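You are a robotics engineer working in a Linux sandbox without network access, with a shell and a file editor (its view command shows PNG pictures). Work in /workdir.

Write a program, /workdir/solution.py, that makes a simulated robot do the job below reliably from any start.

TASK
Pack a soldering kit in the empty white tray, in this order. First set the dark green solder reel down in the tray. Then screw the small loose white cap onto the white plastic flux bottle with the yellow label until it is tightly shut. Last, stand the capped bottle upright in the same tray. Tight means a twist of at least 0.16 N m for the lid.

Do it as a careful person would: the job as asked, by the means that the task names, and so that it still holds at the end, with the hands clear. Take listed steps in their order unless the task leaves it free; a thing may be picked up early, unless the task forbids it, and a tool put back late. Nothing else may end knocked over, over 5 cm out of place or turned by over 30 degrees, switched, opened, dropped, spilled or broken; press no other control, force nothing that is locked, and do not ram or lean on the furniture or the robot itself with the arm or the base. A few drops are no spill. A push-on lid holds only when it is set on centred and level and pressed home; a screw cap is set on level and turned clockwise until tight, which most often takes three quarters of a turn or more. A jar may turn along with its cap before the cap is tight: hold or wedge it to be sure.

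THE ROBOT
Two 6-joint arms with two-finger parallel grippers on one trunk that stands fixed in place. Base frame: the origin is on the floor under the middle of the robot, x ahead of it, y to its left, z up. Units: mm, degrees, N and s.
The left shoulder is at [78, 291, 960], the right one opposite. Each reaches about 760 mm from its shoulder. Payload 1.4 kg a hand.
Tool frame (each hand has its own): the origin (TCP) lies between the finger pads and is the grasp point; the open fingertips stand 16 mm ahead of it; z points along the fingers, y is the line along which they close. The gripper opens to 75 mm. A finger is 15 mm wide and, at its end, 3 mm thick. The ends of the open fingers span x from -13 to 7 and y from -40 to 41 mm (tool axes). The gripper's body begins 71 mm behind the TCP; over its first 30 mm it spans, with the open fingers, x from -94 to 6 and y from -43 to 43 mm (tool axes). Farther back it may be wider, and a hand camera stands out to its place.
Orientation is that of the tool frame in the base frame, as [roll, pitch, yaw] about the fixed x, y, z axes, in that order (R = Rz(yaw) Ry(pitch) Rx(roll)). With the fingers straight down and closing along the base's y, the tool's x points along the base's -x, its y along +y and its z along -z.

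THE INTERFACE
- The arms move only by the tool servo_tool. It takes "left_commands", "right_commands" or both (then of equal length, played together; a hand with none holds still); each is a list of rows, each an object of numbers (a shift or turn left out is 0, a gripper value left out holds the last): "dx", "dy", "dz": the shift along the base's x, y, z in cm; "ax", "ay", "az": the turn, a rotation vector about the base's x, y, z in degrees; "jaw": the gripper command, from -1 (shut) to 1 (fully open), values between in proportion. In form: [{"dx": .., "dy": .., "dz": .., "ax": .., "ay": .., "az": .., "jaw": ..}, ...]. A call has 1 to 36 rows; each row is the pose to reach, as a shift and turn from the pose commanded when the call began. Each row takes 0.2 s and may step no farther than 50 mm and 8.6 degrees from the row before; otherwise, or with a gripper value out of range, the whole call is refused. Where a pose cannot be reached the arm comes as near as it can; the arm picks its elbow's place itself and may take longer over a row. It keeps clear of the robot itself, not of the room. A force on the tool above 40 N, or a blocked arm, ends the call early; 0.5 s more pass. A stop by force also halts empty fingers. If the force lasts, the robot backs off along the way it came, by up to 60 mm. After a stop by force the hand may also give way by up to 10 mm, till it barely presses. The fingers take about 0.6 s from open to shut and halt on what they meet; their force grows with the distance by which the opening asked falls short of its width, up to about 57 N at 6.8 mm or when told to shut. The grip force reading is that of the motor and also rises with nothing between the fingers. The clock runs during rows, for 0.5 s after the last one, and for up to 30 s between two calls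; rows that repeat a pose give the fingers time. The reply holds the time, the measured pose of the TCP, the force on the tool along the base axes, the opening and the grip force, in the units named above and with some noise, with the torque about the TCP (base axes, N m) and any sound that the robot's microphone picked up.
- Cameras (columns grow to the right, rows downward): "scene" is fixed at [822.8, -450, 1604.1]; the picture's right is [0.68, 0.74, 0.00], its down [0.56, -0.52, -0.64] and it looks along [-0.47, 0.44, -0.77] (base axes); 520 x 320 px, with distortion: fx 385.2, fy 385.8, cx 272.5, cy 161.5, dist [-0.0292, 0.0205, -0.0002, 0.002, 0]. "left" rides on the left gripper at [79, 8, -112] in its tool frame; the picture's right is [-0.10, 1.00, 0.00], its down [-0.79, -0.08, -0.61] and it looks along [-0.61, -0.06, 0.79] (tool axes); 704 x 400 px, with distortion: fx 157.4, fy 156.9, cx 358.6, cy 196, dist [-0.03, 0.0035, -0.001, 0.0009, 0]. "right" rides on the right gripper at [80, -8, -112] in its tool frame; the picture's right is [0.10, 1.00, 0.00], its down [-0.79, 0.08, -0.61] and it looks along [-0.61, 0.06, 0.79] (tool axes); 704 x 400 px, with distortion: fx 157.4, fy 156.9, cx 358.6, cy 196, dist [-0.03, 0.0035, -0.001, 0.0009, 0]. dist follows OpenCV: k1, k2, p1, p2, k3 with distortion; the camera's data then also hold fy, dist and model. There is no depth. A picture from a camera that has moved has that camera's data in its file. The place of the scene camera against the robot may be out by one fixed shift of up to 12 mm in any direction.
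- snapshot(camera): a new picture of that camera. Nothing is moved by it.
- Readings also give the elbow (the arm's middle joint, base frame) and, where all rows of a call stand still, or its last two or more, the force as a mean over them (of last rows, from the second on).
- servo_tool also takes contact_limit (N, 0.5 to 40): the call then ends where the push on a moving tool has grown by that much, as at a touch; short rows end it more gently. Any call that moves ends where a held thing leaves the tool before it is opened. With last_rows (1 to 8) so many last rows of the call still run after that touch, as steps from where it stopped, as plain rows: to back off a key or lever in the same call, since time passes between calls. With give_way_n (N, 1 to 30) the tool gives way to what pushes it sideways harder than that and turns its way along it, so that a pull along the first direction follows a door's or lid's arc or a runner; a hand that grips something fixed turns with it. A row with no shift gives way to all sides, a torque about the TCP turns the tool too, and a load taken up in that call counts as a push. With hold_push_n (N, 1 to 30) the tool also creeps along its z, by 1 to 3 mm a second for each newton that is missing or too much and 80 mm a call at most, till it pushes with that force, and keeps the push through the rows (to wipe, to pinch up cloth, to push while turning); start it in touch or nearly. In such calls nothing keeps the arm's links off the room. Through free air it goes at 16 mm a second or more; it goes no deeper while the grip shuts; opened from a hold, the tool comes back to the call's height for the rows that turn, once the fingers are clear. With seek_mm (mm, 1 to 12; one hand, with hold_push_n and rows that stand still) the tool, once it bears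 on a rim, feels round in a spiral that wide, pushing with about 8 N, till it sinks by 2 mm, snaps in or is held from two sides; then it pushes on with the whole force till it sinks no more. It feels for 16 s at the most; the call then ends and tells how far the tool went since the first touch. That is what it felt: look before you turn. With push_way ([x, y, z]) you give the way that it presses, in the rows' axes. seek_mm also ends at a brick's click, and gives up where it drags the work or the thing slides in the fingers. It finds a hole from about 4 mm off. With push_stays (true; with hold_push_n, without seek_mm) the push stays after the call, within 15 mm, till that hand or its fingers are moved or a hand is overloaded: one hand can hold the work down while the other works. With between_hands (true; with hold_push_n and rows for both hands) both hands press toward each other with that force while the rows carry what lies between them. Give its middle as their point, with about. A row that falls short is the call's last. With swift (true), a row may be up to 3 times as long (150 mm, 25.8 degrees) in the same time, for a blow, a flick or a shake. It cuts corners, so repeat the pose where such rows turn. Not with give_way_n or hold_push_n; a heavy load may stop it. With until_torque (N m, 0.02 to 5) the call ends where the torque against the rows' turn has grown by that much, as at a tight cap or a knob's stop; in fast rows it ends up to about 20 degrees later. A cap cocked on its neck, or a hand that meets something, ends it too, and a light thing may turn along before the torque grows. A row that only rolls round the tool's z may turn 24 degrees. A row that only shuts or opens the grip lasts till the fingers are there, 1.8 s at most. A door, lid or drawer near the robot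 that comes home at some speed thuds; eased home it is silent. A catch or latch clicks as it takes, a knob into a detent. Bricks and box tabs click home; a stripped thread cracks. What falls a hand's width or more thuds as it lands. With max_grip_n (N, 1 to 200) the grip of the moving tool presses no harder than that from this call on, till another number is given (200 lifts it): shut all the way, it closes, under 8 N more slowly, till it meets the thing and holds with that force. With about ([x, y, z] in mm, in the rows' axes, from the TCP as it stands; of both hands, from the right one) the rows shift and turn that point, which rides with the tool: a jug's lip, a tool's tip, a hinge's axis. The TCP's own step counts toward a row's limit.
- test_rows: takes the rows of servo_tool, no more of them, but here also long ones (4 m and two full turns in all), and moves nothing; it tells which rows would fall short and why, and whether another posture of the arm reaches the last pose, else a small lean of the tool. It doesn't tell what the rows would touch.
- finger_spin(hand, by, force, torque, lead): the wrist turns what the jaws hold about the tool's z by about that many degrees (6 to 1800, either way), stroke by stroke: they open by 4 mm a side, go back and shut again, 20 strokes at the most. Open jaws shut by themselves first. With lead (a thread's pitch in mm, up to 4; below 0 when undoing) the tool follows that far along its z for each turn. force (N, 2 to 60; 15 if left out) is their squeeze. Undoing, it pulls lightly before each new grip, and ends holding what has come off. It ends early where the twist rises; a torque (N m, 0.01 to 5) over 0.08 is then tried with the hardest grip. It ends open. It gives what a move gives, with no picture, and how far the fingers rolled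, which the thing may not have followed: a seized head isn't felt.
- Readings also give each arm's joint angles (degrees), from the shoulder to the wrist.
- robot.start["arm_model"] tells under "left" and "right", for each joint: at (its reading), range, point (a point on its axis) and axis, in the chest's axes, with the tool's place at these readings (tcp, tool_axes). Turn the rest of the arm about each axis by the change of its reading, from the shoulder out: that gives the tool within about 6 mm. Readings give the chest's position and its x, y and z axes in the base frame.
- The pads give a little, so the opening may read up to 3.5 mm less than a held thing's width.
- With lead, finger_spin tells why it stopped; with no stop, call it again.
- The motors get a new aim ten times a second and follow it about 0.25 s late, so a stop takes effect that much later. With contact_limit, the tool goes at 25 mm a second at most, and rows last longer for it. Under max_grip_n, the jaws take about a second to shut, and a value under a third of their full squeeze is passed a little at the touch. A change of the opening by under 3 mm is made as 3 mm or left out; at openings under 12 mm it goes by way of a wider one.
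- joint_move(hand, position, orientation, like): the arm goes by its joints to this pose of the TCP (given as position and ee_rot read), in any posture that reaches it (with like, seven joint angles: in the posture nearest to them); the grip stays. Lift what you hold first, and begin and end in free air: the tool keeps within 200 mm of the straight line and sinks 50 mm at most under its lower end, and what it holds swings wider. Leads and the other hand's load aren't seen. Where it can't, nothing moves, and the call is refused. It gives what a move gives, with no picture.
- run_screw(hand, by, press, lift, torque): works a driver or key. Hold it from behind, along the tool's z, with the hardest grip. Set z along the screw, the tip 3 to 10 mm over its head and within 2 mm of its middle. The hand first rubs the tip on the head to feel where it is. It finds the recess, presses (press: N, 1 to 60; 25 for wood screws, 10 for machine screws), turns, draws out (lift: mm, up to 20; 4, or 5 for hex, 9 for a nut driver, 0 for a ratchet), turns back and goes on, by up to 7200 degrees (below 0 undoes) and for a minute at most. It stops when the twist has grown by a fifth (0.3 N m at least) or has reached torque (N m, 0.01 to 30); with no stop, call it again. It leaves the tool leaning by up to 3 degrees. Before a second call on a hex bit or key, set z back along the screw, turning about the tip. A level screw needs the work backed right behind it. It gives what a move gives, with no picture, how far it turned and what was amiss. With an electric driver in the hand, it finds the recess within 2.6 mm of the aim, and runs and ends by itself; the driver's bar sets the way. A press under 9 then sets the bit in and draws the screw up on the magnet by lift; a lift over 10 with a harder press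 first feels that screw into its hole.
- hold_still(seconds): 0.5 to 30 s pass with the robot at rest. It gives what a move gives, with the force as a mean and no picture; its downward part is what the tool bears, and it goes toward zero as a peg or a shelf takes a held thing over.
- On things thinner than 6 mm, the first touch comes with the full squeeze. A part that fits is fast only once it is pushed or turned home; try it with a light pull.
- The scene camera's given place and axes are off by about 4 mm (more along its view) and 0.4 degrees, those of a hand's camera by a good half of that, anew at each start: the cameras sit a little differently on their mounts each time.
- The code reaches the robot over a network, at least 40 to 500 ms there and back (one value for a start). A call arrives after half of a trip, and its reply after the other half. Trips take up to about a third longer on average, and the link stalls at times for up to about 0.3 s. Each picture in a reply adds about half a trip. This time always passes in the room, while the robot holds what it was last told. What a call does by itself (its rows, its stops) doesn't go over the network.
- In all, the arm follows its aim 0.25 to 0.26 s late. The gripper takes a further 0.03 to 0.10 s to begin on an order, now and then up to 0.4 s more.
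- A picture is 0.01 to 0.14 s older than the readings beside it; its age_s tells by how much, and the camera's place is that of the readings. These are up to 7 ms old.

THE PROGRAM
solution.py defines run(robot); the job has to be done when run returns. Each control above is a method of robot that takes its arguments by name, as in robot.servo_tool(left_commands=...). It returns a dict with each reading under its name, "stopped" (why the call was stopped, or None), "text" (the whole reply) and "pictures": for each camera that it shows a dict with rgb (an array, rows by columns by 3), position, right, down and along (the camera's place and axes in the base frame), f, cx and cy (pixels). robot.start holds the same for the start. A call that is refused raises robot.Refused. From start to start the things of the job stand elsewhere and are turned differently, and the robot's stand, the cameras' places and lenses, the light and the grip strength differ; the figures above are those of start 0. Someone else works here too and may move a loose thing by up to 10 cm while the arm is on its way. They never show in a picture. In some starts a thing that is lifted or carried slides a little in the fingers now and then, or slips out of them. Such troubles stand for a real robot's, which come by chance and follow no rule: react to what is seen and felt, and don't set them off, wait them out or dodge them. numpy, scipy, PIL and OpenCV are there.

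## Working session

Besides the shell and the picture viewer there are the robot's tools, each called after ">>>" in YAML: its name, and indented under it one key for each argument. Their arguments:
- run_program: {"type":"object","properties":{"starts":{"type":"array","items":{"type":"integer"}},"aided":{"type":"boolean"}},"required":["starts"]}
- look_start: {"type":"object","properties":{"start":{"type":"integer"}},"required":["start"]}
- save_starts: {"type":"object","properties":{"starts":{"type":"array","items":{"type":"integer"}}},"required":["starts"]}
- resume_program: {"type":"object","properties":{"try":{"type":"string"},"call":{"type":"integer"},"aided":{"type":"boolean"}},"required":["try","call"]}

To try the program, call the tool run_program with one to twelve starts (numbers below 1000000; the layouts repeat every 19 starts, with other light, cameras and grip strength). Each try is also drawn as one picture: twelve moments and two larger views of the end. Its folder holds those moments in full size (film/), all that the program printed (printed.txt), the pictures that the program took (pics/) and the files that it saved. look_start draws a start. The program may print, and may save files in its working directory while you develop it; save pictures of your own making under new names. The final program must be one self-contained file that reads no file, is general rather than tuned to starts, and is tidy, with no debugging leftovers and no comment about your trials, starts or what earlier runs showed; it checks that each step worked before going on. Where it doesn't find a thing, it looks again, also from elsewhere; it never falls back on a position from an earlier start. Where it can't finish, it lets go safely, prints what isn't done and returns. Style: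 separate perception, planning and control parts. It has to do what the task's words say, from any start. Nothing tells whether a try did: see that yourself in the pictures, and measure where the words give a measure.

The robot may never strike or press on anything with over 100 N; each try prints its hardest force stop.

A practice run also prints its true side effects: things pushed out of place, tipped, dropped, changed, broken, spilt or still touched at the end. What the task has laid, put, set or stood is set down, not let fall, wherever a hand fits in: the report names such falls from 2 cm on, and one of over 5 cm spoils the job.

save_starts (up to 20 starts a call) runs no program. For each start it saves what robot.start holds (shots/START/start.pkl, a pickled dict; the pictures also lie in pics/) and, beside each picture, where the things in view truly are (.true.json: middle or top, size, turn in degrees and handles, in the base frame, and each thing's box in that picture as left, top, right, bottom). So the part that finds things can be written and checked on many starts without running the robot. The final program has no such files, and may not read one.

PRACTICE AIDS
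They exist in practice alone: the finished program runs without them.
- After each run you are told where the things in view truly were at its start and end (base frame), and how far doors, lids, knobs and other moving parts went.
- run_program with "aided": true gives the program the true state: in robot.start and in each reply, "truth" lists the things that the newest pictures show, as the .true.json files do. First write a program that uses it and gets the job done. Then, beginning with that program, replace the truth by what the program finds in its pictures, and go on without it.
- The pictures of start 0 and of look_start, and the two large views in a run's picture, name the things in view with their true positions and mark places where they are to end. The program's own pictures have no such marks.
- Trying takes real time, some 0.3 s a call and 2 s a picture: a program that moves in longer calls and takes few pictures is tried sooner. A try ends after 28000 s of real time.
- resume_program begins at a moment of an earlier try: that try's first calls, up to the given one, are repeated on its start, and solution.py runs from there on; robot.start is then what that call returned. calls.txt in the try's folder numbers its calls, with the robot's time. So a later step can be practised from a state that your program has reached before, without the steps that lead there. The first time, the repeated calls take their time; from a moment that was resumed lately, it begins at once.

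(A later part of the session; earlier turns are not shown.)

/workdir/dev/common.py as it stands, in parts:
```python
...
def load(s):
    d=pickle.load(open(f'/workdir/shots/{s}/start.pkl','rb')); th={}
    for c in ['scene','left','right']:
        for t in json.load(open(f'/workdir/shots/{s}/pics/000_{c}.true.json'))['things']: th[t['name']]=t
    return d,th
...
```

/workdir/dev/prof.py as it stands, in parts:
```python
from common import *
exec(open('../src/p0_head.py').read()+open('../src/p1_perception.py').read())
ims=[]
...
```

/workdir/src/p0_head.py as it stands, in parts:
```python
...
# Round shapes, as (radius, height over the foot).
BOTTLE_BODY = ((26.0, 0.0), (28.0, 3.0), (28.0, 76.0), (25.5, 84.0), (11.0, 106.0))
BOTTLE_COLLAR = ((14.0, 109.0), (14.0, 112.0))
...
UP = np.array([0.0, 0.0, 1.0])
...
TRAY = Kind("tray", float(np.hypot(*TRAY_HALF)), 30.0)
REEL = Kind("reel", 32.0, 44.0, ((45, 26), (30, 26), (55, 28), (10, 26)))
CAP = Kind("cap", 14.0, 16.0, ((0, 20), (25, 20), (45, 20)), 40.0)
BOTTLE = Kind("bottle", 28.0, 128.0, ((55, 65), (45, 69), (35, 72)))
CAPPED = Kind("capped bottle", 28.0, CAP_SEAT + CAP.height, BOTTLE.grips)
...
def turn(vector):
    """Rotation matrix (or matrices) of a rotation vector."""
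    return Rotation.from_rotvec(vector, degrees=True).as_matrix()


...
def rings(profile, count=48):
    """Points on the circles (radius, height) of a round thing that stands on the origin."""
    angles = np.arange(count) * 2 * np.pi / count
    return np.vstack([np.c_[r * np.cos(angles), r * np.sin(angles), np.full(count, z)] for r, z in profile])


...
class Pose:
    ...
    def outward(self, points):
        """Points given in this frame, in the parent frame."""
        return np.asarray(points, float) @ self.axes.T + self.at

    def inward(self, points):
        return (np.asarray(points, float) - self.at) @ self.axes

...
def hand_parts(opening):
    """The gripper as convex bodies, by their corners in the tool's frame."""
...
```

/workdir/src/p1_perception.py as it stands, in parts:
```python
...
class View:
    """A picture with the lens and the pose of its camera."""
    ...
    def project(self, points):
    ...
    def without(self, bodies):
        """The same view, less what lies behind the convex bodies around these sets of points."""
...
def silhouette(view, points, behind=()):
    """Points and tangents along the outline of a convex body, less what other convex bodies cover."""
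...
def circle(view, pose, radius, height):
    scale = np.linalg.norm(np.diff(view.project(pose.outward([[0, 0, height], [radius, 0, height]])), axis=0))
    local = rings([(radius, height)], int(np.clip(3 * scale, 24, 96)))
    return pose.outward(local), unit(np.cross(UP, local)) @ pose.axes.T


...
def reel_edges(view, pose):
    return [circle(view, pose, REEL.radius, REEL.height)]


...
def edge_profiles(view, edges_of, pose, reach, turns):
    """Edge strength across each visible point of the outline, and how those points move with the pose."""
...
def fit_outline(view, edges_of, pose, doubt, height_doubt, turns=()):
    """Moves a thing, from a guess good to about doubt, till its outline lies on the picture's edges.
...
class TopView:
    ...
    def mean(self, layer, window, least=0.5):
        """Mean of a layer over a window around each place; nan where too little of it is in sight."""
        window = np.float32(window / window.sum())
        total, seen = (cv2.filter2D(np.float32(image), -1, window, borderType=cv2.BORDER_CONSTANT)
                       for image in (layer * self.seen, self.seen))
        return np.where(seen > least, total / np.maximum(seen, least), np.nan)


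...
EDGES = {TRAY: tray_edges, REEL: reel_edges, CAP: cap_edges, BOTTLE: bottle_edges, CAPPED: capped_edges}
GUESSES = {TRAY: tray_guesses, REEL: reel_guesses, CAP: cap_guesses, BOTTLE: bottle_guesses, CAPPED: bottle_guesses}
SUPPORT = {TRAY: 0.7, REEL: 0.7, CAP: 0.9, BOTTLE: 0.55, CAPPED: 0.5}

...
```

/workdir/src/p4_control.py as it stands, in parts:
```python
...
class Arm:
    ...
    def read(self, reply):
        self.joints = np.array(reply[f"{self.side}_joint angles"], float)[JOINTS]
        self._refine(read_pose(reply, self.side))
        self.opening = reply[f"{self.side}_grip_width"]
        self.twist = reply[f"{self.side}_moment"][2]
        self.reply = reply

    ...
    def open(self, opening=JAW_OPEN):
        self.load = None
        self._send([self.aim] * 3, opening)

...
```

```bash
cd /workdir && cat src/p5_task.py dev/trace.py dev/common.py show.sh build.sh
```

```text
# ======================================================================================
# The task
# ======================================================================================

ATTEMPTS = 2
CAP_OPENING = 44.0  # the fingers around the cap
SCREW_PUSH = 10.0  # presses the cap into the thread and keeps the bottle from turning along
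TIGHT = 0.3  # N m that both hands have to feel; well over the 0.16 asked for, as the readings are rough


class Packer:
    def __init__(self, robot):
        self.robot = robot
        self.arms = self.left, self.right = Arm(robot, "left"), Arm(robot, "right")
        self.tracker = Tracker(robot, self.arms)
        self.places = self.tracker.places
        self.edge = None

    # ---- Getting about and looking ---------------------------------------------------

    def other(self, arm):
        return self.right if arm is self.left else self.left

    def travel(self, arm, goal):
        arm.run(route(arm, goal, Obstacles(self.places, other_arm=self.other(arm))))

    def lookouts(self, arm):
        """Poses from which a hand overlooks its half of the bench. It waits at the last one."""
        side = 1 if arm is self.left else -1
        return [hand_pose([x, side * y, z], side * azimuth, tilt)
                for x, y, z, azimuth, tilt in ((400, 200, 970, -5, 35), (350, 350, 960, -40, 10), (270, 380, 1000, 0, 0))]

    def park(self, arm):
        if level_distance(arm.pose.at, self.lookouts(arm)[-1].at) > 30.0:
            self.travel(arm, self.lookouts(arm)[-1])

    def survey(self):
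        """Finds the things, and lets both arms learn their joints' offsets on the way."""
        pictures = self.robot.start["pictures"]
        self.edge = front_edge(self.tracker.view(None, pictures["scene"]))
        self.tracker.look(None, pictures["scene"])
        for arm in self.arms:
            self.tracker.look(arm, pictures[arm.side])
        for arm in self.arms:
            for pose in self.lookouts(arm):
                self.travel(arm, pose)
                self.tracker.look(arm)

    def find(self, *kinds):
        """Looks from more and more places till the places of these things are known."""
        lookouts = [(None, None)] + [(arm, pose) for arm in self.arms for pose in self.lookouts(arm)]
        for arm, pose in lookouts:
            if all(kind in self.places for kind in kinds):
                break
            if arm:
                self.travel(arm, pose)
            self.tracker.look(arm)
        for kind in kinds:
            if kind not in self.places:
                raise Setback(f"the {kind.name} is nowhere to be seen")

    def locate(self, arm, kind):
        """A thing's place as the hand's camera sees it now."""
        if kind not in self.tracker.look(arm):
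            self.tracker.note(kind)
            raise Setback(f"the {kind.name} is no longer where it was")
        return self.places[kind].at

    # ---- Taking and leaving things ---------------------------------------------------

    def take(self, kind, plan):
        """Grips a thing where it stands. plan gives the arm, the grip and the heading for it."""
        for _ in range(4):
            choice = plan()
            if choice is None:
                raise Setback(f"no hand can get at the {kind.name}")
            arm, load, azimuth = choice
            self.park(self.other(arm))
            arm.open(CAP_OPENING if kind is CAP else JAW_OPEN)
            rise = hover_rise(load)
            self.travel(arm, load.hand_for(load.origin + rise * UP, azimuth))
            at = self.locate(arm, kind)
            if level_distance(at, load.origin) < 15.0:
                break
        else:
            raise Setback(f"the {kind.name} keeps moving")
        for rise in (rise - 8.0, 0.0):
            arm.settle(load.hand_for(at + rise * UP, azimuth), step=12.0)
            aimed, at = at, self.locate(arm, kind)
            if level_distance(at, aimed) > 6.0:
                raise Setback(f"the {kind.name} is no longer where it was")
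        arm.settle(load.hand_for(at, azimuth), 2.0)
        arm.close_on(kind)
        arm.load = Load(kind, arm.pose.inverse() * Pose(at), at)
        arm.load.pose.at[1] = 0.0
        self.tracker.note(kind)
        return arm

    def leave(self, arm, spots):
        """Carries the load to the first place that suits among those that spots gives, and sets it down."""
        kind, at = arm.load.kind, None
        unloaded = arm.sag.copy()
        arm.settle(arm.pose.shifted(15.0 * UP), 4.0, 6.0)
        for _ in range(4):
            self.tracker.look(arm)
            obstacles = Obstacles(self.places, other_arm=self.other(arm))
            options = ((spot, grip_azimuth(arm, arm.load, spot, obstacles)) for spot in spots())
            previous, (at, azimuth) = at, next((option for option in options if option[1] is not None), (None, None))
            if at is None:
                raise Setback(f"there is no place for the {kind.name}")
            if previous is not None and level_distance(at, previous) < 12.0:
                break
            goal = arm.load.hand_for(at, azimuth)
            end = goal.shifted(carry_height(arm, goal, obstacles) * UP)
            arm.settle(arm.pose.shifted((end.at[2] - arm.pose.at[2]) * UP), 4.0, 12.0)
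            arm.move(end, 15.0)
        else:
            raise Setback(f"the place for the {kind.name} keeps moving")
        arm.settle(arm.load.hand_for(at + 12.0 * UP, azimuth), 2.0, 10.0)
        self.tracker.look(arm)
        self.set_down(arm, at, azimuth, unloaded)

    def set_down(self, arm, at, azimuth, unloaded):
        load = arm.load
        arm.move(load.hand_for(at, azimuth), 3.0)
        arm.sag = unloaded
        arm.follow([load.hand_for(at, azimuth)] * 3, 2.0)
        arm.follow([arm.pose] * 2)
        self.let_go(arm)

    def let_go(self, arm):
        load = arm.load
        self.tracker.note(load.kind, arm.pose.outward(load.pose.at))
        by_cap = arm.opening < CAP_OPENING
        arm.open(CAP_OPENING if by_cap else JAW_OPEN)
        arm.move(arm.pose.shifted(hover_rise(load) * UP), 12.0)

    def transfer(self, kind, spots):
        arm = self.take(kind, lambda: plan_transfer(self.arms, kind, spots(), self.places))
        self.leave(arm, spots)
        self.locate(arm, kind)

    def pack(self, kind):
        """Stands a thing in the tray."""
        self.find(kind, TRAY)
        self.transfer(kind, lambda: tray_spots(kind, self.places))
        if self.places[kind].at[2] <= BENCH_Z:
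            raise Setback(f"the {kind.name} stands beside the tray")

    # ---- Capping the bottle ----------------------------------------------------------

    def make_capping_room(self, bottle):
        """Moves the bottle, if it can't be capped where it stands."""
        if plan_capping(self.left, self.right, self.places[bottle].at, self.places, 1.5) is not None:
            return
        spots = bench_spots(bottle, self.places[bottle].at, self.places, self.edge)
        spots = (spot for spot in spots if level_distance(spot, self.left.kinematics.base) < 450.0)
        spot = next((spot for spot in spots if plan_capping(self.left, self.right, spot, self.places, 4.5) is not None), None)
        if spot is None:
            raise Setback("there is no place to cap the bottle")
        self.transfer(bottle, lambda: [spot])

    def take_cap(self):
        def plan():
            load = grip_on(CAP, *CAP.grips[0], self.places[CAP].at)
            azimuth = grip_azimuth(self.left, load, load.origin, Obstacles(self.places, [CAP]))
            return None if azimuth is None else (self.left, load, azimuth)

        if plan() is None:
            spots = bench_spots(CAP, self.left.kinematics.base + [380.0, -50.0, 0.0], self.places, self.edge)[:5]
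            self.transfer(CAP, lambda: spots)
        self.take(CAP, plan)

    def seat_cap(self):
        """Lines the held cap up over the neck and sets it on."""
        arm = self.left
        arm.move(arm.pose.shifted(20.0 * UP), 8.0)
        self.tracker.look(arm)
        for _ in range(4):
            aimed = self.places[BOTTLE].at
            azimuth = arm.heading_to(aimed) + STROKE[0]
            self.travel(arm, arm.load.hand_for(aimed + (BOTTLE.height + CAP_HOVER) * UP, azimuth))
            at = self.locate(arm, BOTTLE)
            if level_distance(at, aimed) > 12.0:
                if plan_capping(self.left, self.right, at, self.places, 1.5) is None:
                    raise Setback("the bottle has been moved out of reach")
                continue
            arm.settle(arm.load.hand_for(at + (BOTTLE.height + 10.0) * UP, azimuth))
            at = self.locate(arm, BOTTLE)
            arm.settle(arm.load.hand_for(at + (BOTTLE.height + 4.0) * UP, azimuth), 0.7)
            seated = arm.load.hand_for(at + CAP_SEAT * UP, azimuth)
            arm.move(seated, 2.0)
            arm.follow([seated] * 5, SCREW_PUSH / 2)
            if arm.pose.at[2] < seated.at[2] + 5.0:
                return at
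            arm.follow([seated] * 3)
            arm.move(seated.shifted(25.0 * UP), 6.0)
        raise Setback("the cap won't go onto the neck")

    def screw(self, at):
        """One clockwise stroke with the bottle standing on the bench."""
        arm = self.left
        cap = Load(CAP, arm.load.pose, at)
        poses = [cap.hand_for(at + CAP_SEAT * UP, arm.heading_to(at) + swing) for swing in np.linspace(*STROKE, 25)]
        arm.follow([poses[0]] * 3, SCREW_PUSH)
        arm.follow(poses, SCREW_PUSH)
        arm.follow([poses[-1]] * 4)

    def grip_cap(self, azimuth):
        """Takes a new grip on the cap that sits on the bottle."""
        arm = self.left
        at = self.places[CAPPED].at
        cap = grip_on(CAP, *CAP.grips[0], at)
        if np.linalg.norm(arm.pose.at - cap.hand_for(at + CAP_SEAT * UP, azimuth).at) > 8.0:
            arm.open(CAP_OPENING)
            self.travel(arm, cap.hand_for(at + (CAP_SEAT + hover_rise(cap)) * UP, azimuth))
            at = self.locate(arm, CAPPED)
        arm.settle(cap.hand_for(at + CAP_SEAT * UP, azimuth), 2.0, 12.0)
        at = self.locate(arm, CAPPED)
        arm.settle(cap.hand_for(at + CAP_SEAT * UP, azimuth))
        arm.close_on(CAP)
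        arm.load = Load(CAP, arm.pose.inverse() * Pose(at + CAP_SEAT * UP), at)
        return at

    def release_cap(self):
        arm = self.left
        self.tracker.note(CAPPED, arm.pose.outward(arm.load.pose.at))
        arm.open(CAP_OPENING)

    def tighten(self):
        """Lifts the bottle by its cap, holds its body with the other hand and twists. Returns whether it is tight."""
        left, right = self.arms
        azimuth = plan_capping(left, right, self.places[CAPPED].at, self.places, 0.5)
        if azimuth is None:
            raise Setback("there is no room for the holding hand")
        at = self.grip_cap(azimuth + LAST_TWIST[0])
        raised = at + HOLD_LIFT * UP
        right.open()
        self.travel(right, hold_pose(raised, azimuth, HOLD_RUN))
        self.locate(right, CAPPED)
        unloaded = left.sag.copy()
        cap = left.load
        left.settle(cap.hand_for(raised + CAP_SEAT * UP, azimuth + LAST_TWIST[0]), 1.5, 6.0)
        self.tracker.note(CAPPED)
        for back in (HOLD_RUN / 2, 0.0):
            sighting = sight(self.tracker.view(right), CAPPED, Pose(raised), 8.0, 4.0)
            if sighting is None:
                raise Setback("the bottle hasn't come up with its cap")
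            right.settle(hold_pose(sighting.pose.at, azimuth, back), 1.5, 10.0)
        right.close_on(CAPPED)

        axis, tight = left.pose.outward(cap.pose.at), False
        right_rest, left_rest = right.twist, left.twist
        for first in np.arange(*LAST_TWIST, -6.0):
            left.follow([cap.hand_for(axis, azimuth + first - step) for step in (2.0, 4.0, 6.0, 6.0)])
            right.read(left.reply)
            tight = min(left.twist - left_rest - 0.1, right_rest - right.twist) > TIGHT
            if tight:
                break
        left.move(left.pose)
        right.open()
        right.move(hold_pose(sighting.pose.at, azimuth, HOLD_RUN))
        left.move(cap.hand_for(at + CAP_SEAT * UP, azimuth_of(left.pose)), 4.0)
        left.sag = unloaded
        left.follow([cap.hand_for(at + CAP_SEAT * UP, azimuth_of(left.pose))] * 3, 2.0)
        left.follow([left.pose] * 2)
        self.release_cap()
        return tight

    def cap_bottle(self):
        if BOTTLE in self.tracker.kinds:
            self.find(BOTTLE, CAP, TRAY)
            self.make_capping_room(BOTTLE)
            self.take_cap()
            self.screw(self.seat_cap())
            self.tracker.kinds = [TRAY, CAPPED, REEL]
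            self.tracker.note(BOTTLE)
            self.release_cap()
        else:
            self.find(CAPPED, TRAY)
            self.make_capping_room(CAPPED)
        for _ in range(3):
            self.screw(self.grip_cap(self.left.heading_to(self.places[CAPPED].at) + STROKE[0]))
            self.release_cap()
            if self.tighten():
                self.left.move(self.left.pose.shifted(28.0 * UP), 10.0)
                self.park(self.left)
                return
        raise Setback("the cap doesn't get tight")

    # ---- The whole job ---------------------------------------------------------------

    def recover(self):
        for arm in self.arms:
            arm.open()
            arm.move(arm.pose.shifted(40.0 * UP))
        for arm in self.arms:
            self.park(arm)
        self.tracker.look()

    def work(self):
        """Does the steps in their order. Returns those that aren't done."""
        steps = [("set the reel down in the tray", lambda: self.pack(REEL)),
                 ("screw the cap tightly onto the bottle", self.cap_bottle),
                 ("stand the capped bottle in the tray", lambda: self.pack(CAPPED))]
        self.survey()
        for number, (name, step) in enumerate(steps):
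            for _ in range(ATTEMPTS):
                try:
                    step()
                    break
                except Setback as setback:
                    print(f"While trying to {name}: {setback}.")
                    self.recover()
            else:
                return [name for name, _ in steps[number:]]
        for arm in self.arms:
            self.park(arm)
        return []


def run(robot):
    undone = Packer(robot).work()
    print("Not done: " + "; ".join(undone) + "." if undone else "The kit is packed.")

# ---------------- development tracing ----------------
import pickle, sys, traceback, time
np.set_printoptions(suppress=True, precision=1, linewidth=200)
NAMES={'tray':'parts tray','reel':'solder reel','cap':'lid','bottle':'flux bottle','capped bottle':'flux bottle'}
DEV=dict(truth={},views=[],clock=0,depth=0,last={})
STOP_AT_SETBACK=False
def say(*a): print(f"{DEV['clock']:6.1f}",' '*DEV['depth'],*a)
def true_foot(name):
    t=DEV['truth'].get(NAMES[name])
    if t: return np.array([t['centre'][0],t['centre'][1],t['foot_top_z'][0]])
class Spy:
    def __init__(s,r): s.r=r; s.start=r.start; s.Refused=r.Refused; s.n=0; s.eat(r.start)
    def eat(s,rep):
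        DEV['clock']=rep.get('clock',DEV['clock'])
        for t in rep.get('truth',[]) or []:
            n=t['name']
            if n in NAMES.values():
                DEV['truth'][n]=t; o=DEV['last'].get(n)
                if o is None or np.linalg.norm(np.subtract(o['centre'],t['centre']))>4 or abs(o['tilt']-t['tilt'])>3:
                    if o is not None: say(f'   * call {s.n}',n,t['centre'],'tilt',t['tilt'],'yaw',t['yaw'])
                    DEV['last'][n]=t
        txt=[l for l in rep.get('text','').split('\n') if l and not l.startswith(('left_','right_','chest','clock','left joints','right joints'))]
        if txt and 'left_position' in rep and s.n: say(f'   ! call {s.n}',txt)
    def __getattr__(s,k):
        def f(**kw):
            s.n+=1; rep=getattr(s.r,k)(**kw); s.eat(rep); DEV['n']=s.n; return rep
        return f
def wrap(cls,name,show=None):
    f=getattr(cls,name)
    def g(self,*a,**k):
        say(name,*[getattr(x,'name',getattr(x,'side',None)) or (x.at if isinstance(x,Pose) else x if isinstance(x,(np.ndarray,float)) else '') for x in a],f"[{DEV.get('n')}]"); DEV['depth']+=1
        try: r=f(self,*a,**k)
        finally: DEV['depth']-=1
        if show: show(self,a,r)
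        return r
    setattr(cls,name,g)
for n in [n for n in vars(Packer) if not n.startswith('_') and n not in('other','lookouts','locate','work','park','find')]: wrap(Packer,n)
wrap(Arm,'close_on',lambda s,a,r:say('  width',s.opening,'sag',s.sag))
_view=Tracker.view
def view(self,arm=None,picture=None):
    v=_view(self,arm,picture)
    DEV['views'].append(dict(n=DEV.get('n',0),cam=arm.side if arm else 'scene',png=cv2.imencode('.png',v.rgb)[1],pose=(v.pose.at,v.pose.axes),focal=v.focal,centre=v.centre,lens=v.lens,truth=dict(DEV['truth']),
        hands=[(a.side,a.pose.at,a.pose.axes,a.opening,a.load and (a.load.kind.name,a.load.pose.at.copy(),a.load.pose.axes)) for a in self.arms],places={k.name:(p.at,p.axes) for k,p in self.places.items()},kinds=[k.name for k in self.kinds],doubt=arm.calibration.doubt(arm.joints) if arm else None))
    return v
Tracker.view=view
_look=Tracker.look
def look(self,arm=None,picture=None):
    seen=_look(self,arm,picture); o=[]
    for k in seen:
        t=true_foot(k.name); p=(arm.pose*arm.load.pose).at if arm and arm.load and arm.load.kind is k else self.places[k].at
        o.append(f"{k.name}{np.round(p-t,1) if t is not None else np.round(p)}")
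    say('look',len(DEV['views'])-1,arm.side if arm else 'scene',*o,(f'| load {arm.load.pose.at} tilt {arm.load.tilt:.1f} sag {arm.sag}' if arm and arm.load else ''))
    return seen
Tracker.look=look
_follow=Arm.follow
def follow(self,poses,push=0.0):
    _follow(self,poses,push); T=DEV['truth']
    if self.load and self.load.kind is CAP and self.pose.at[2]>870 and (push or P.right.opening<60) and 'lid' in T:
        say('   cap',self.pose.at-poses[-1].at,'az',round(azimuth_of(self.pose)),'rel',(T['lid']['yaw']-T['flux bottle']['yaw'])%360,np.subtract(T['lid']['centre'],T['flux bottle']['centre']),'Mz',self.twist,self.reply['right_moment'][2])
    elif self.load and self.load.kind is CAP and self.pose.at[2]>870 and (push or P.right.opening<60):
        say('   cap',self.pose.at-poses[-1].at,'az',round(azimuth_of(self.pose)),'Mz',self.twist,self.reply['right_moment'][2])
Arm.follow=follow
_init=Packer.__init__
def init(self,robot):
    global P; P=self; _init(self,robot)
Packer.__init__=init
_run=run
def run(robot):
    try: _run(Spy(robot))
    except Exception: traceback.print_exc(file=sys.stdout)
    finally:
        pickle.dump(DEV['views'],open('views.pkl','wb'))
        say('edge',P.edge,'offsets',P.left.calibration.state[:9],P.right.calibration.state[:9],'cpu',round(time.process_time()))
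import pickle, json, numpy as np, cv2
np.set_printoptions(suppress=True, precision=2, linewidth=160)
def proj(p,P):
    P=np.asarray(P,float).reshape(-1,3)-np.asarray(p['position'])
    R=np.array([p['right'],p['down'],p['along']]); Q=P@R.T
    x=Q[:,0]/Q[:,2]; y=Q[:,1]/Q[:,2]; k1,k2,p1,p2,k3=p['dist']; r2=x*x+y*y
    g=1+k1*r2+k2*r2**2+k3*r2**3
    return np.c_[p['f']*(x*g+2*p1*x*y+p2*(r2+2*x*x))+p['cx'], p['fy']*(y*g+p1*(r2+2*y*y)+2*p2*x*y)+p['cy']]
def load(s):
    d=pickle.load(open(f'/workdir/shots/{s}/start.pkl','rb')); th={}
    for c in ['scene','left','right']:
        for t in json.load(open(f'/workdir/shots/{s}/pics/000_{c}.true.json'))['things']: th[t['name']]=t
    return d,th
def circ(c,r,z,n=60):
    a=np.linspace(0,2*np.pi,n); return np.c_[c[0]+r*np.cos(a),c[1]+r*np.sin(a),np.full(n,z)]
def pic(run,name):
    p=json.load(open(f'/workdir/runs/{run}/pics/{name}.json'))
    for k in ('position','right','down','along','dist'): p[k]=np.array(p[k],float)
    p['rgb']=cv2.imread(f'/workdir/runs/{run}/pics/{name}.png')[:,:,::-1].copy()
    return p
def sheet(ims,cols,out,scale=1):
    ims=[cv2.resize(i,None,fx=scale,fy=scale,interpolation=cv2.INTER_CUBIC if scale>1 else cv2.INTER_AREA) if scale!=1 else i for i in ims]
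    H=max(i.shape[0] for i in ims); W=max(i.shape[1] for i in ims)
    rows=(len(ims)+cols-1)//cols; S=np.zeros((rows*H,cols*W,3),np.uint8)
    for k,i in enumerate(ims): S[k//cols*H:k//cols*H+i.shape[0],k%cols*W:k%cols*W+i.shape[1]]=i
    cv2.imwrite('/workdir/view/'+out,S[:,:,::-1])
#!/bin/bash
cd /workdir; cat $(ls -d runs/* | tail -1)/printed.txt | sed 's/  */ /g; s/\.0,/,/g; s/\.0\]/]/g; s/\[ /[/g' | cut -c1-${1:-200}
#!/bin/bash
cd /workdir; if [ "$1" = final ]; then cat src/p*.py > solution.py; else cat src/p*.py dev/trace.py > solution.py; fi; python3 -c "import runpy;runpy.run_path('solution.py')"
```

```bash
cd /workdir && cat > dev/off.py <<'EOF'
"""offline access to the views of a run"""
import sys, glob, pickle, numpy as np, cv2
np.set_printoptions(suppress=True, precision=2, linewidth=180)
exec(''.join(open(f).read() for f in sorted(glob.glob('/workdir/src/p*.py'))))
KINDS={k.name:k for k in (TRAY,REEL,CAP,BOTTLE,CAPPED)}
NAMES={'tray':'parts tray','reel':'solder reel','cap':'lid','bottle':'flux bottle','capped bottle':'flux bottle'}
def views(run):
    run=sorted(glob.glob(f'/workdir/runs/{run}*'))[-1]
    return pickle.load(open(run+'/views.pkl','rb'))
def mk(d,mask=True):
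    at,ax=d['pose']
    v=View(dict(rgb=cv2.imdecode(d['png'],1),position=at,right=ax[:,0],down=ax[:,1],along=ax[:,2],f=d['focal'][0],fy=d['focal'][1],cx=d['centre'][0],cy=d['centre'][1],dist=d['lens']))
    if mask: v=v.without(Pose(h[1],h[2]).outward(part) for h in d['hands'] for part in hand_parts(h[3]))
    return v
def true_pose(d,name):
    t=d['truth'].get(NAMES[name])
    if t is None: return None
    return Pose(np.array([t['centre'][0],t['centre'][1],t['foot_top_z'][0]]),turn((t['yaw'] if name=='tray' else 0)*UP))
def draw(v,items=(),zoom=2,crop=None,shade=True,gamma=1):
    im=v.rgb.copy()
    if gamma!=1: im=np.uint8(255*(im/255)**gamma)
    im=cv2.resize(im,None,fx=zoom,fy=zoom,interpolation=cv2.INTER_CUBIC)
    if shade:
        for c in cv2.findContours(cv2.resize(v.clear,None,fx=zoom,fy=zoom,interpolation=cv2.INTER_NEAREST),cv2.RETR_LIST,cv2.CHAIN_APPROX_NONE)[0]: cv2.polylines(im,[c],True,(0,120,255),1)
    for kind,pose,col in items:
        for pts,_ in EDGES[kind](v,pose):
            for p in v.project(pts): cv2.circle(im,tuple(np.int32(np.round((p+0.5)*zoom-0.5)).tolist()),0 if zoom<4 else 1,col,-1)
    if crop is not None:
        c,h=crop; c=np.int32((np.array(c)+.5)*zoom); h=int(h*zoom); im=cv2.copyMakeBorder(im,h,h,h,h,0); c=np.clip(c,0,[im.shape[1]-2*h,im.shape[0]-2*h]); im=im[c[1]:c[1]+2*h,c[0]:c[0]+2*h].copy()
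    return im
def sheet(ims,cols,out):
    H=max(i.shape[0] for i in ims); W=max(i.shape[1] for i in ims)
    rows=(len(ims)+cols-1)//cols; S=np.zeros((rows*H,cols*W,3),np.uint8)
    for k,i in enumerate(ims): S[k//cols*H:k//cols*H+i.shape[0],k%cols*W:k%cols*W+i.shape[1]]=i
    cv2.imwrite('/workdir/view/'+out,S[:,:,::-1])
EOF
cat > /tmp/a.py <<'EOF'
exec(open('/workdir/dev/off.py').read())
V=views('014')
ims=[]
for k in (12,13):
    d=V[k]; v=mk(d); p=Pose(*d['places']['reel'])
    s=fit_outline(v,reel_edges,p,6,2); print(k,d['cam'],s and (s.support,s.visible,s.pose.at-p.at), p.at-true_pose(d,'reel').at)
    ims.append(draw(v,[(REEL,p,(255,0,0))],2))
sheet(ims,1,'a.png')
EOF
python3 /tmp/a.py
```

```text
12 right (0.8214285714285714, 1.0, array([ 0.05,  0.87, -0.24])) [ 9.98 -0.2   0.  ]
13 right (0.5, 1.0, array([ 2.79, -0.47,  0.38])) [9.96 0.73 0.  ]
```

View /workdir/view/a.png

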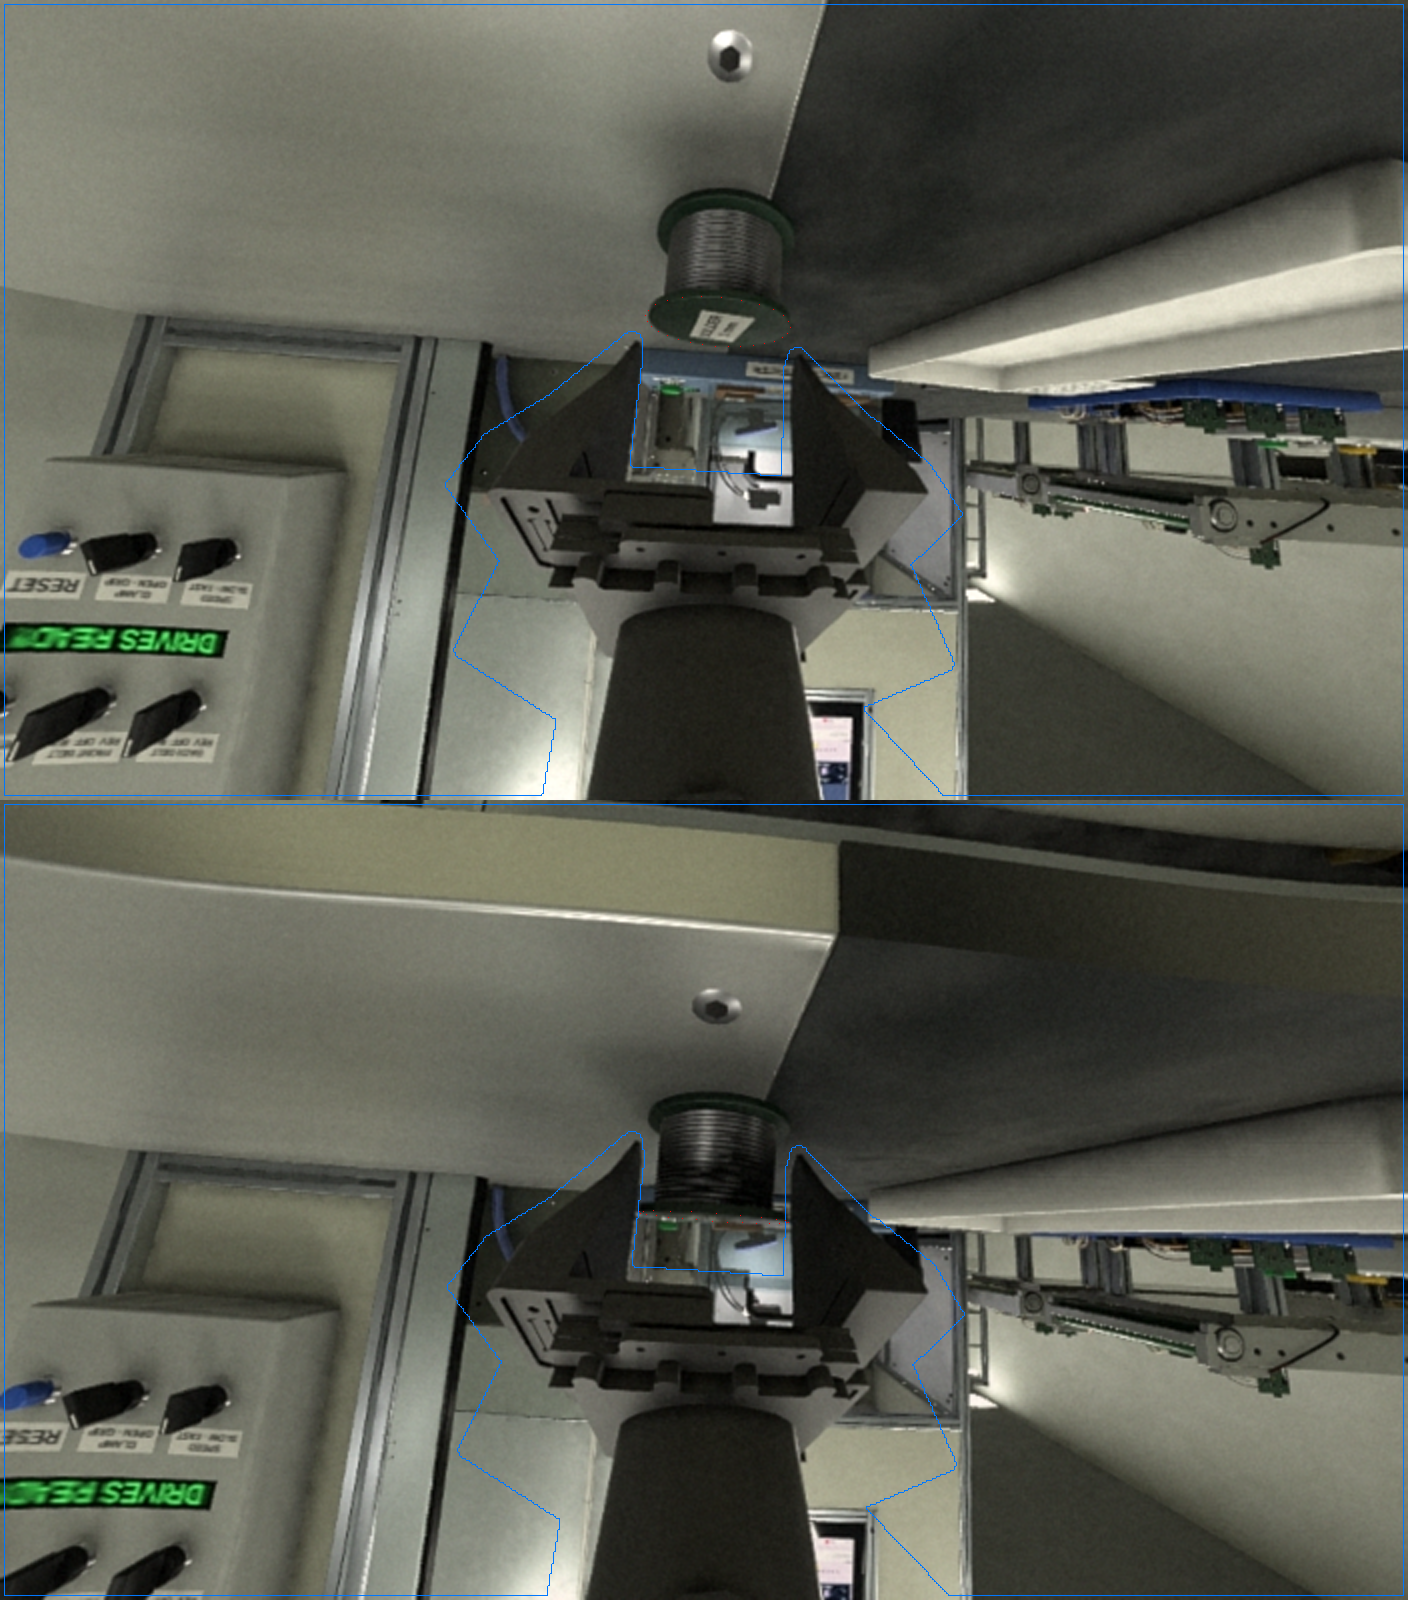

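```bash
cd /workdir && cat > /tmp/a.py <<'EOF'
exec(open('/workdir/dev/off.py').read())
V=views('014')
ims=[]
for k,d in enumerate(V):
    if 'reel' not in d['places'] or d['cam']=='left': continue
    v=mk(d); p=Pose(*d['places']['reel']); c=v.project(p.at+22*UP); dist=np.linalg.norm(p.at-v.pose.at)
    if k not in (7,8,11,12,13,15,16,17): continue
    h=v.focal[0]*55/v.pose.inward(p.at+22*UP)[2]
    im=draw(v,[],200/h,(c,h),gamma=0.7); cv2.putText(im,f'{k} {dist:.0f}',(5,20),0,0.6,(255,255,0),1); ims.append(im)
sheet(ims,4,'a.png')
print(V[13]['truth']['solder reel'])
EOF
python3 /tmp/a.py
```

```text
{'name': 'solder reel', 'centre': [463.0, -313.0, 772.0], 'size': [64.0, 64.0, 44.0], 'yaw': 170.0, 'tilt': 0, 'foot_top_z': [750.0, 794.0]}
```

View /workdir/view/a.png

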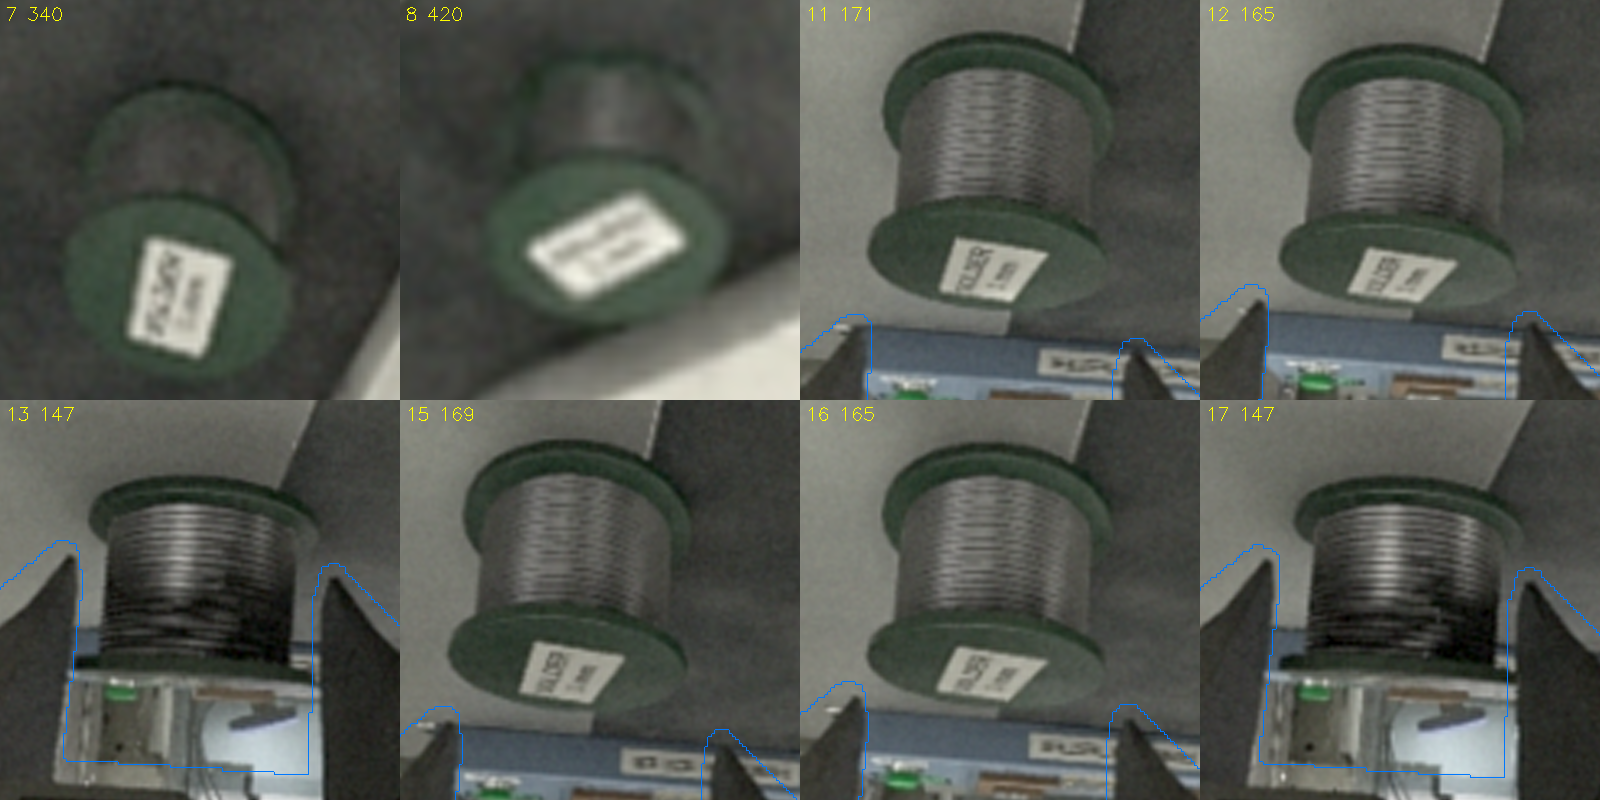

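```bash
cd /workdir && python3 - <<'EOF'
import re
p='src/p0_head.py'; s=open(p).read()
s=s.replace('''BOTTLE_BODY = (''','''REEL_FOOT, REEL_COIL, REEL_TOP = ((32.0, 0.0), (32.0, 3.0)), ((26.0, 3.0), (26.0, 41.0)), ((32.0, 41.0), (32.0, 44.0))
BOTTLE_BODY = (''',1)
open(p,'w').write(s)
p='src/p1_perception.py'; s=open(p).read()
s=s.replace('''    return [circle(view, pose, REEL.radius, REEL.height)]
''','''    foot, coil, top = (pose.outward(rings(part)) for part in (REEL_FOOT, REEL_COIL, REEL_TOP))
    return [silhouette(view, top), silhouette(view, coil, (top,)), silhouette(view, foot, (top, coil))]
''')
open(p,'w').write(s)
EOF
cat >> dev/off.py <<'EOF'
def quality(v,kind,p,turns=()):
    s=fit_outline(v,EDGES[kind],p,4,3,[UP] if kind is TRAY else turns)
    if s is None: return 0,None
    st,off,_,_=edge_profiles(v,EDGES[kind],s.pose,1.5,np.zeros((0,3)))
    return float(np.mean(st[:,len(off)//2]/(st.max(1)+3))),s
def tune(setp,x0,steps,items,rounds=3):
    x=np.array(x0,float); steps=np.array(steps,float)
    def f(x):
        setp(x); return np.mean([quality(*i)[0] for i in items])
    best=f(x); print('start',x,round(best,4))
    for r in range(rounds):
        for k in range(len(x)):
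            for sg in (1,-1):
                moved=False
                while True:
                    y=x.copy(); y[k]+=sg*steps[k]; q=f(y)
                    if q>best+2e-4: best,x,moved=q,y,True
                    else: break
                if moved: break
        print(r,x,round(best,4)); steps=steps*0.6
    setp(x); return x
EOF
cat > /tmp/a.py <<'EOF'
exec(open('/workdir/dev/off.py').read())
V=views('014')
items=[(mk(V[k]),REEL,Pose(*V[k]['places']['reel'])) for k in (7,11,12,13,15,16,17)]
def setp(x):
    global REEL_FOOT,REEL_COIL,REEL_TOP
    t,r,R=x; REEL_FOOT=((R,0),(R,t)); REEL_COIL=((r,t),(r,44-t)); REEL_TOP=((R,44-t),(R,44))
tune(setp,[3,26,32],[.5,.7,.5],items)
ims=[]
for v,k,p in items:
    q,s=quality(v,k,p); print(round(q,2),s.support,s.pose.at-p.at)
    c=v.project(p.at+22*UP);h=v.focal[0]*55/v.pose.inward(p.at+22*UP)[2]
    ims.append(draw(v,[(k,s.pose,(255,0,0))],200/h,(c,h),gamma=.7))
sheet(ims[:4],4,'a.png')
EOF
python3 /tmp/a.py
```

```text
start [ 3. 26. 32.] 0.5774
0 [ 4. 26. 32.] 0.6261
1 [ 4.  26.  31.7] 0.6284
2 [ 4.18 26.   31.7 ] 0.6351
0.41 0.3185840707964602 [ 8.23 -2.53 -3.42]
0.72 0.8786407766990292 [ 0.07 -2.02 -0.74]
0.71 0.8309178743961353 [ 0.8   0.77 -0.09]
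0.69 0.7575757575757576 [ 0.55 -0.46  0.55]
0.49 0.44036697247706424 [-5.56 -6.64  6.64]
0.72 0.8309178743961353 [ 0.83 -2.29 -0.36]
0.7 0.764102564102564 [1.11 1.18 0.63]
```

```bash
cd /workdir && sed -i 's/((32.0, 0.0), (32.0, 3.0)), ((26.0, 3.0), (26.0, 41.0)), ((32.0, 41.0), (32.0, 44.0))/((32.0, 0.0), (32.0, 4.0)), ((26.0, 4.0), (26.0, 40.0)), ((32.0, 40.0), (32.0, 44.0))/' src/p0_head.py && sed -i 's/REEL: 0.7, CAP/REEL: 0.45, CAP/' src/p1_perception.py && ./build.sh
```

```text
(no output)
```

>>> run_program:
  starts: [0]
  aided: true

```text
start 0: the program ran to its end; ended at 161 s after 125 calls; force stops 0; side effects: none; picture: runs/015_start0/film.png
truly, at the start (base frame, mm): solder reel middle [483.0, -223.0, 772.0], turned 173.0 degrees; parts tray middle [512.0, -75.0, 765.0], turned 81.0 degrees; flux bottle middle [423.0, 121.0, 814.0], turned -31.0 degrees; lid middle [432.0, 270.0, 758.0], turned -90.0 degrees; calibration plate middle [657.0, 95.0, 757.0], turned -86.0 degrees
truly, at the end (base frame, mm): solder reel middle [552.0, -90.0, 776.0], turned -174.0 degrees; parts tray middle [512.0, -75.0, 765.0], turned 81.0 degrees; flux bottle middle [425.0, 120.0, 814.0], turned -42.0 degrees; lid middle [424.0, 206.0, 758.0], turned 144.0 degrees
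truly, parts that move: inspect button slides from 0 (shut) to 3 (open) mm: -0 at the start, -0 to -0 on the way, -0 at the end; tester hood turns from 0 (shut) to 92 (open) degrees: -0 at the start, -0 to -0 on the way, -0 at the end; test button slides from 0 (shut) to 3 (open) mm: -0 at the start, -0 to -0 on the way, -0 at the end; tool drawer slides from 0 (shut) to 380 (open) mm: 0 at the start, 0 to 0 on the way, 0 at the end; spares drawer slides from 0 (shut) to 380 (open) mm: 0 at the start, 0 to 0 on the way, 0 at the end; read code button slides from 0 (shut) to 3 (open) mm: -0 at the start, -0 to -0 on the way, -0 at the end; stock cupboard door turns from 0 (shut) to 110 (open) degrees: 0 at the start, 0 to 0 on the way, 0 at the end
left tray[-3.9  1.7  0. ] bottle[ 0.3 -2.7  0. ] reel[ 1.7 -3.4 -1. ] cap[ 2.6  0.1 -4.1] | load [-3.  -2.2 25.5] tilt -2.3 sag [-0.1  0.  -0.   0.  -0.1 -0. ]
  94.8       * call 80 lid [417.0, 120.0, 895.0] tilt 3 yaw -26.0
  96.3       * call 82 lid [421.0, 118.0, 903.0] tilt 3 yaw -26.0
  97.8    look 25 left tray[-1.5  2.3  0. ] bottle[ 1.4 -1.9  0. ] reel[ 2.9 -2.7 -1. ] cap[ 3.6  0.6 -4.4] | load [-3.2 -2.1 25.8] tilt -2.5 sag [-0.1  0.  -0.4  0.2 -0.2 -0. ]
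  98.9       * call 86 lid [420.0, 118.0, 895.0] tilt 3 yaw -26.0
 104.1       * call 91 lid [420.0, 119.0, 887.0] tilt 3 yaw -26.0
 105.7       cap [0.2 0.  4.6] az 58 rel 5.0 [-2. -2. 72.] Mz 0.0 -0.03
 105.7   screw [424.4 119.1 750. ] [92]
 107.1       cap [-0.2  0.9  3.8] az 58 rel 5.0 [-2. -2. 72.] Mz -0.01 0.0
 112.7       * call 94 lid [428.0, 134.0, 887.0] tilt 4 yaw -146.0
 112.7       cap [2.4 8.1 5.4] az -61 rel 256.0 [ 2. 15. 73.] Mz 0.06 -0.03
 114.0   release_cap [95]
 115.8       * call 96 lid [424.0, 206.0, 758.0] tilt 180 yaw 144.0
 115.8       ! call 96 ['heard: thud']
 115.8   grip_cap 59.71750626979143 [96]
 117.0    travel left [427.4 126.5 913. ] [97]
 122.3    look 26 left tray[0.8 2.2 0. ] capped bottle[ 1.7 -1.4  0. ] reel[ 3.1 -2.9 -1. ] 
 123.7    look 27 left tray[-3.8  1.2  0. ] capped bottle[ 0.2 -3.4  0. ] reel[ 2.2 -4.6 -1. ] 
 125.6    close_on cap [103]
While trying to screw the cap tightly onto the bottle: the left hand has missed the cap.
 127.9  recover [104]
 132.6   travel left [ 270.  380. 1000.] [108]
 137.2   look 28 scene tray[ 6.7 12.   0. ] capped bottle[9.5 9.7 0. ] reel[ 9.   9.5 -1. ] 
 137.2  cap_bottle [110]
 137.2   make_capping_room capped bottle [110]
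 137.2   grip_cap 60.53590479982007 [110]
 139.2    travel left [434.5 129.7 913. ] [111]
 143.8    look 29 left capped bottle[ 0.4 -3.3  0. ] reel[ 2.2 -4.5 -1. ] 
 145.8    look 30 left tray[-2.2  9.6  0. ] capped bottle[ 0.3 -3.2  0. ] reel[ 2.7 -4.5 -1. ] 
 147.6    close_on cap [117]
While trying to screw the cap tightly onto the bottle: the left hand has missed the cap.
 149.6  recover [118]
 154.3   travel left [ 270.  380. 1000.] [122]
 158.9   travel right [ 270. -380. 1000.] [123]
 161.1   look 31 scene tray[ 4.9 14.1  0. ] capped bottle[ 7.5 12.5  0. ] reel[ 7.1 11.6 -1. ] 
Not done: screw the cap tightly onto the bottle; stand the capped bottle in the tray.
 161.1  edge 380.0 offsets [ 0.3  0.  -0.5  0.4  0.5  0.8 -2.3 -0.   0.4] [-0.5  0.6 -1.1 -1.2  0.   0.4  0.2  0.1 -2.5] cpu 13
```

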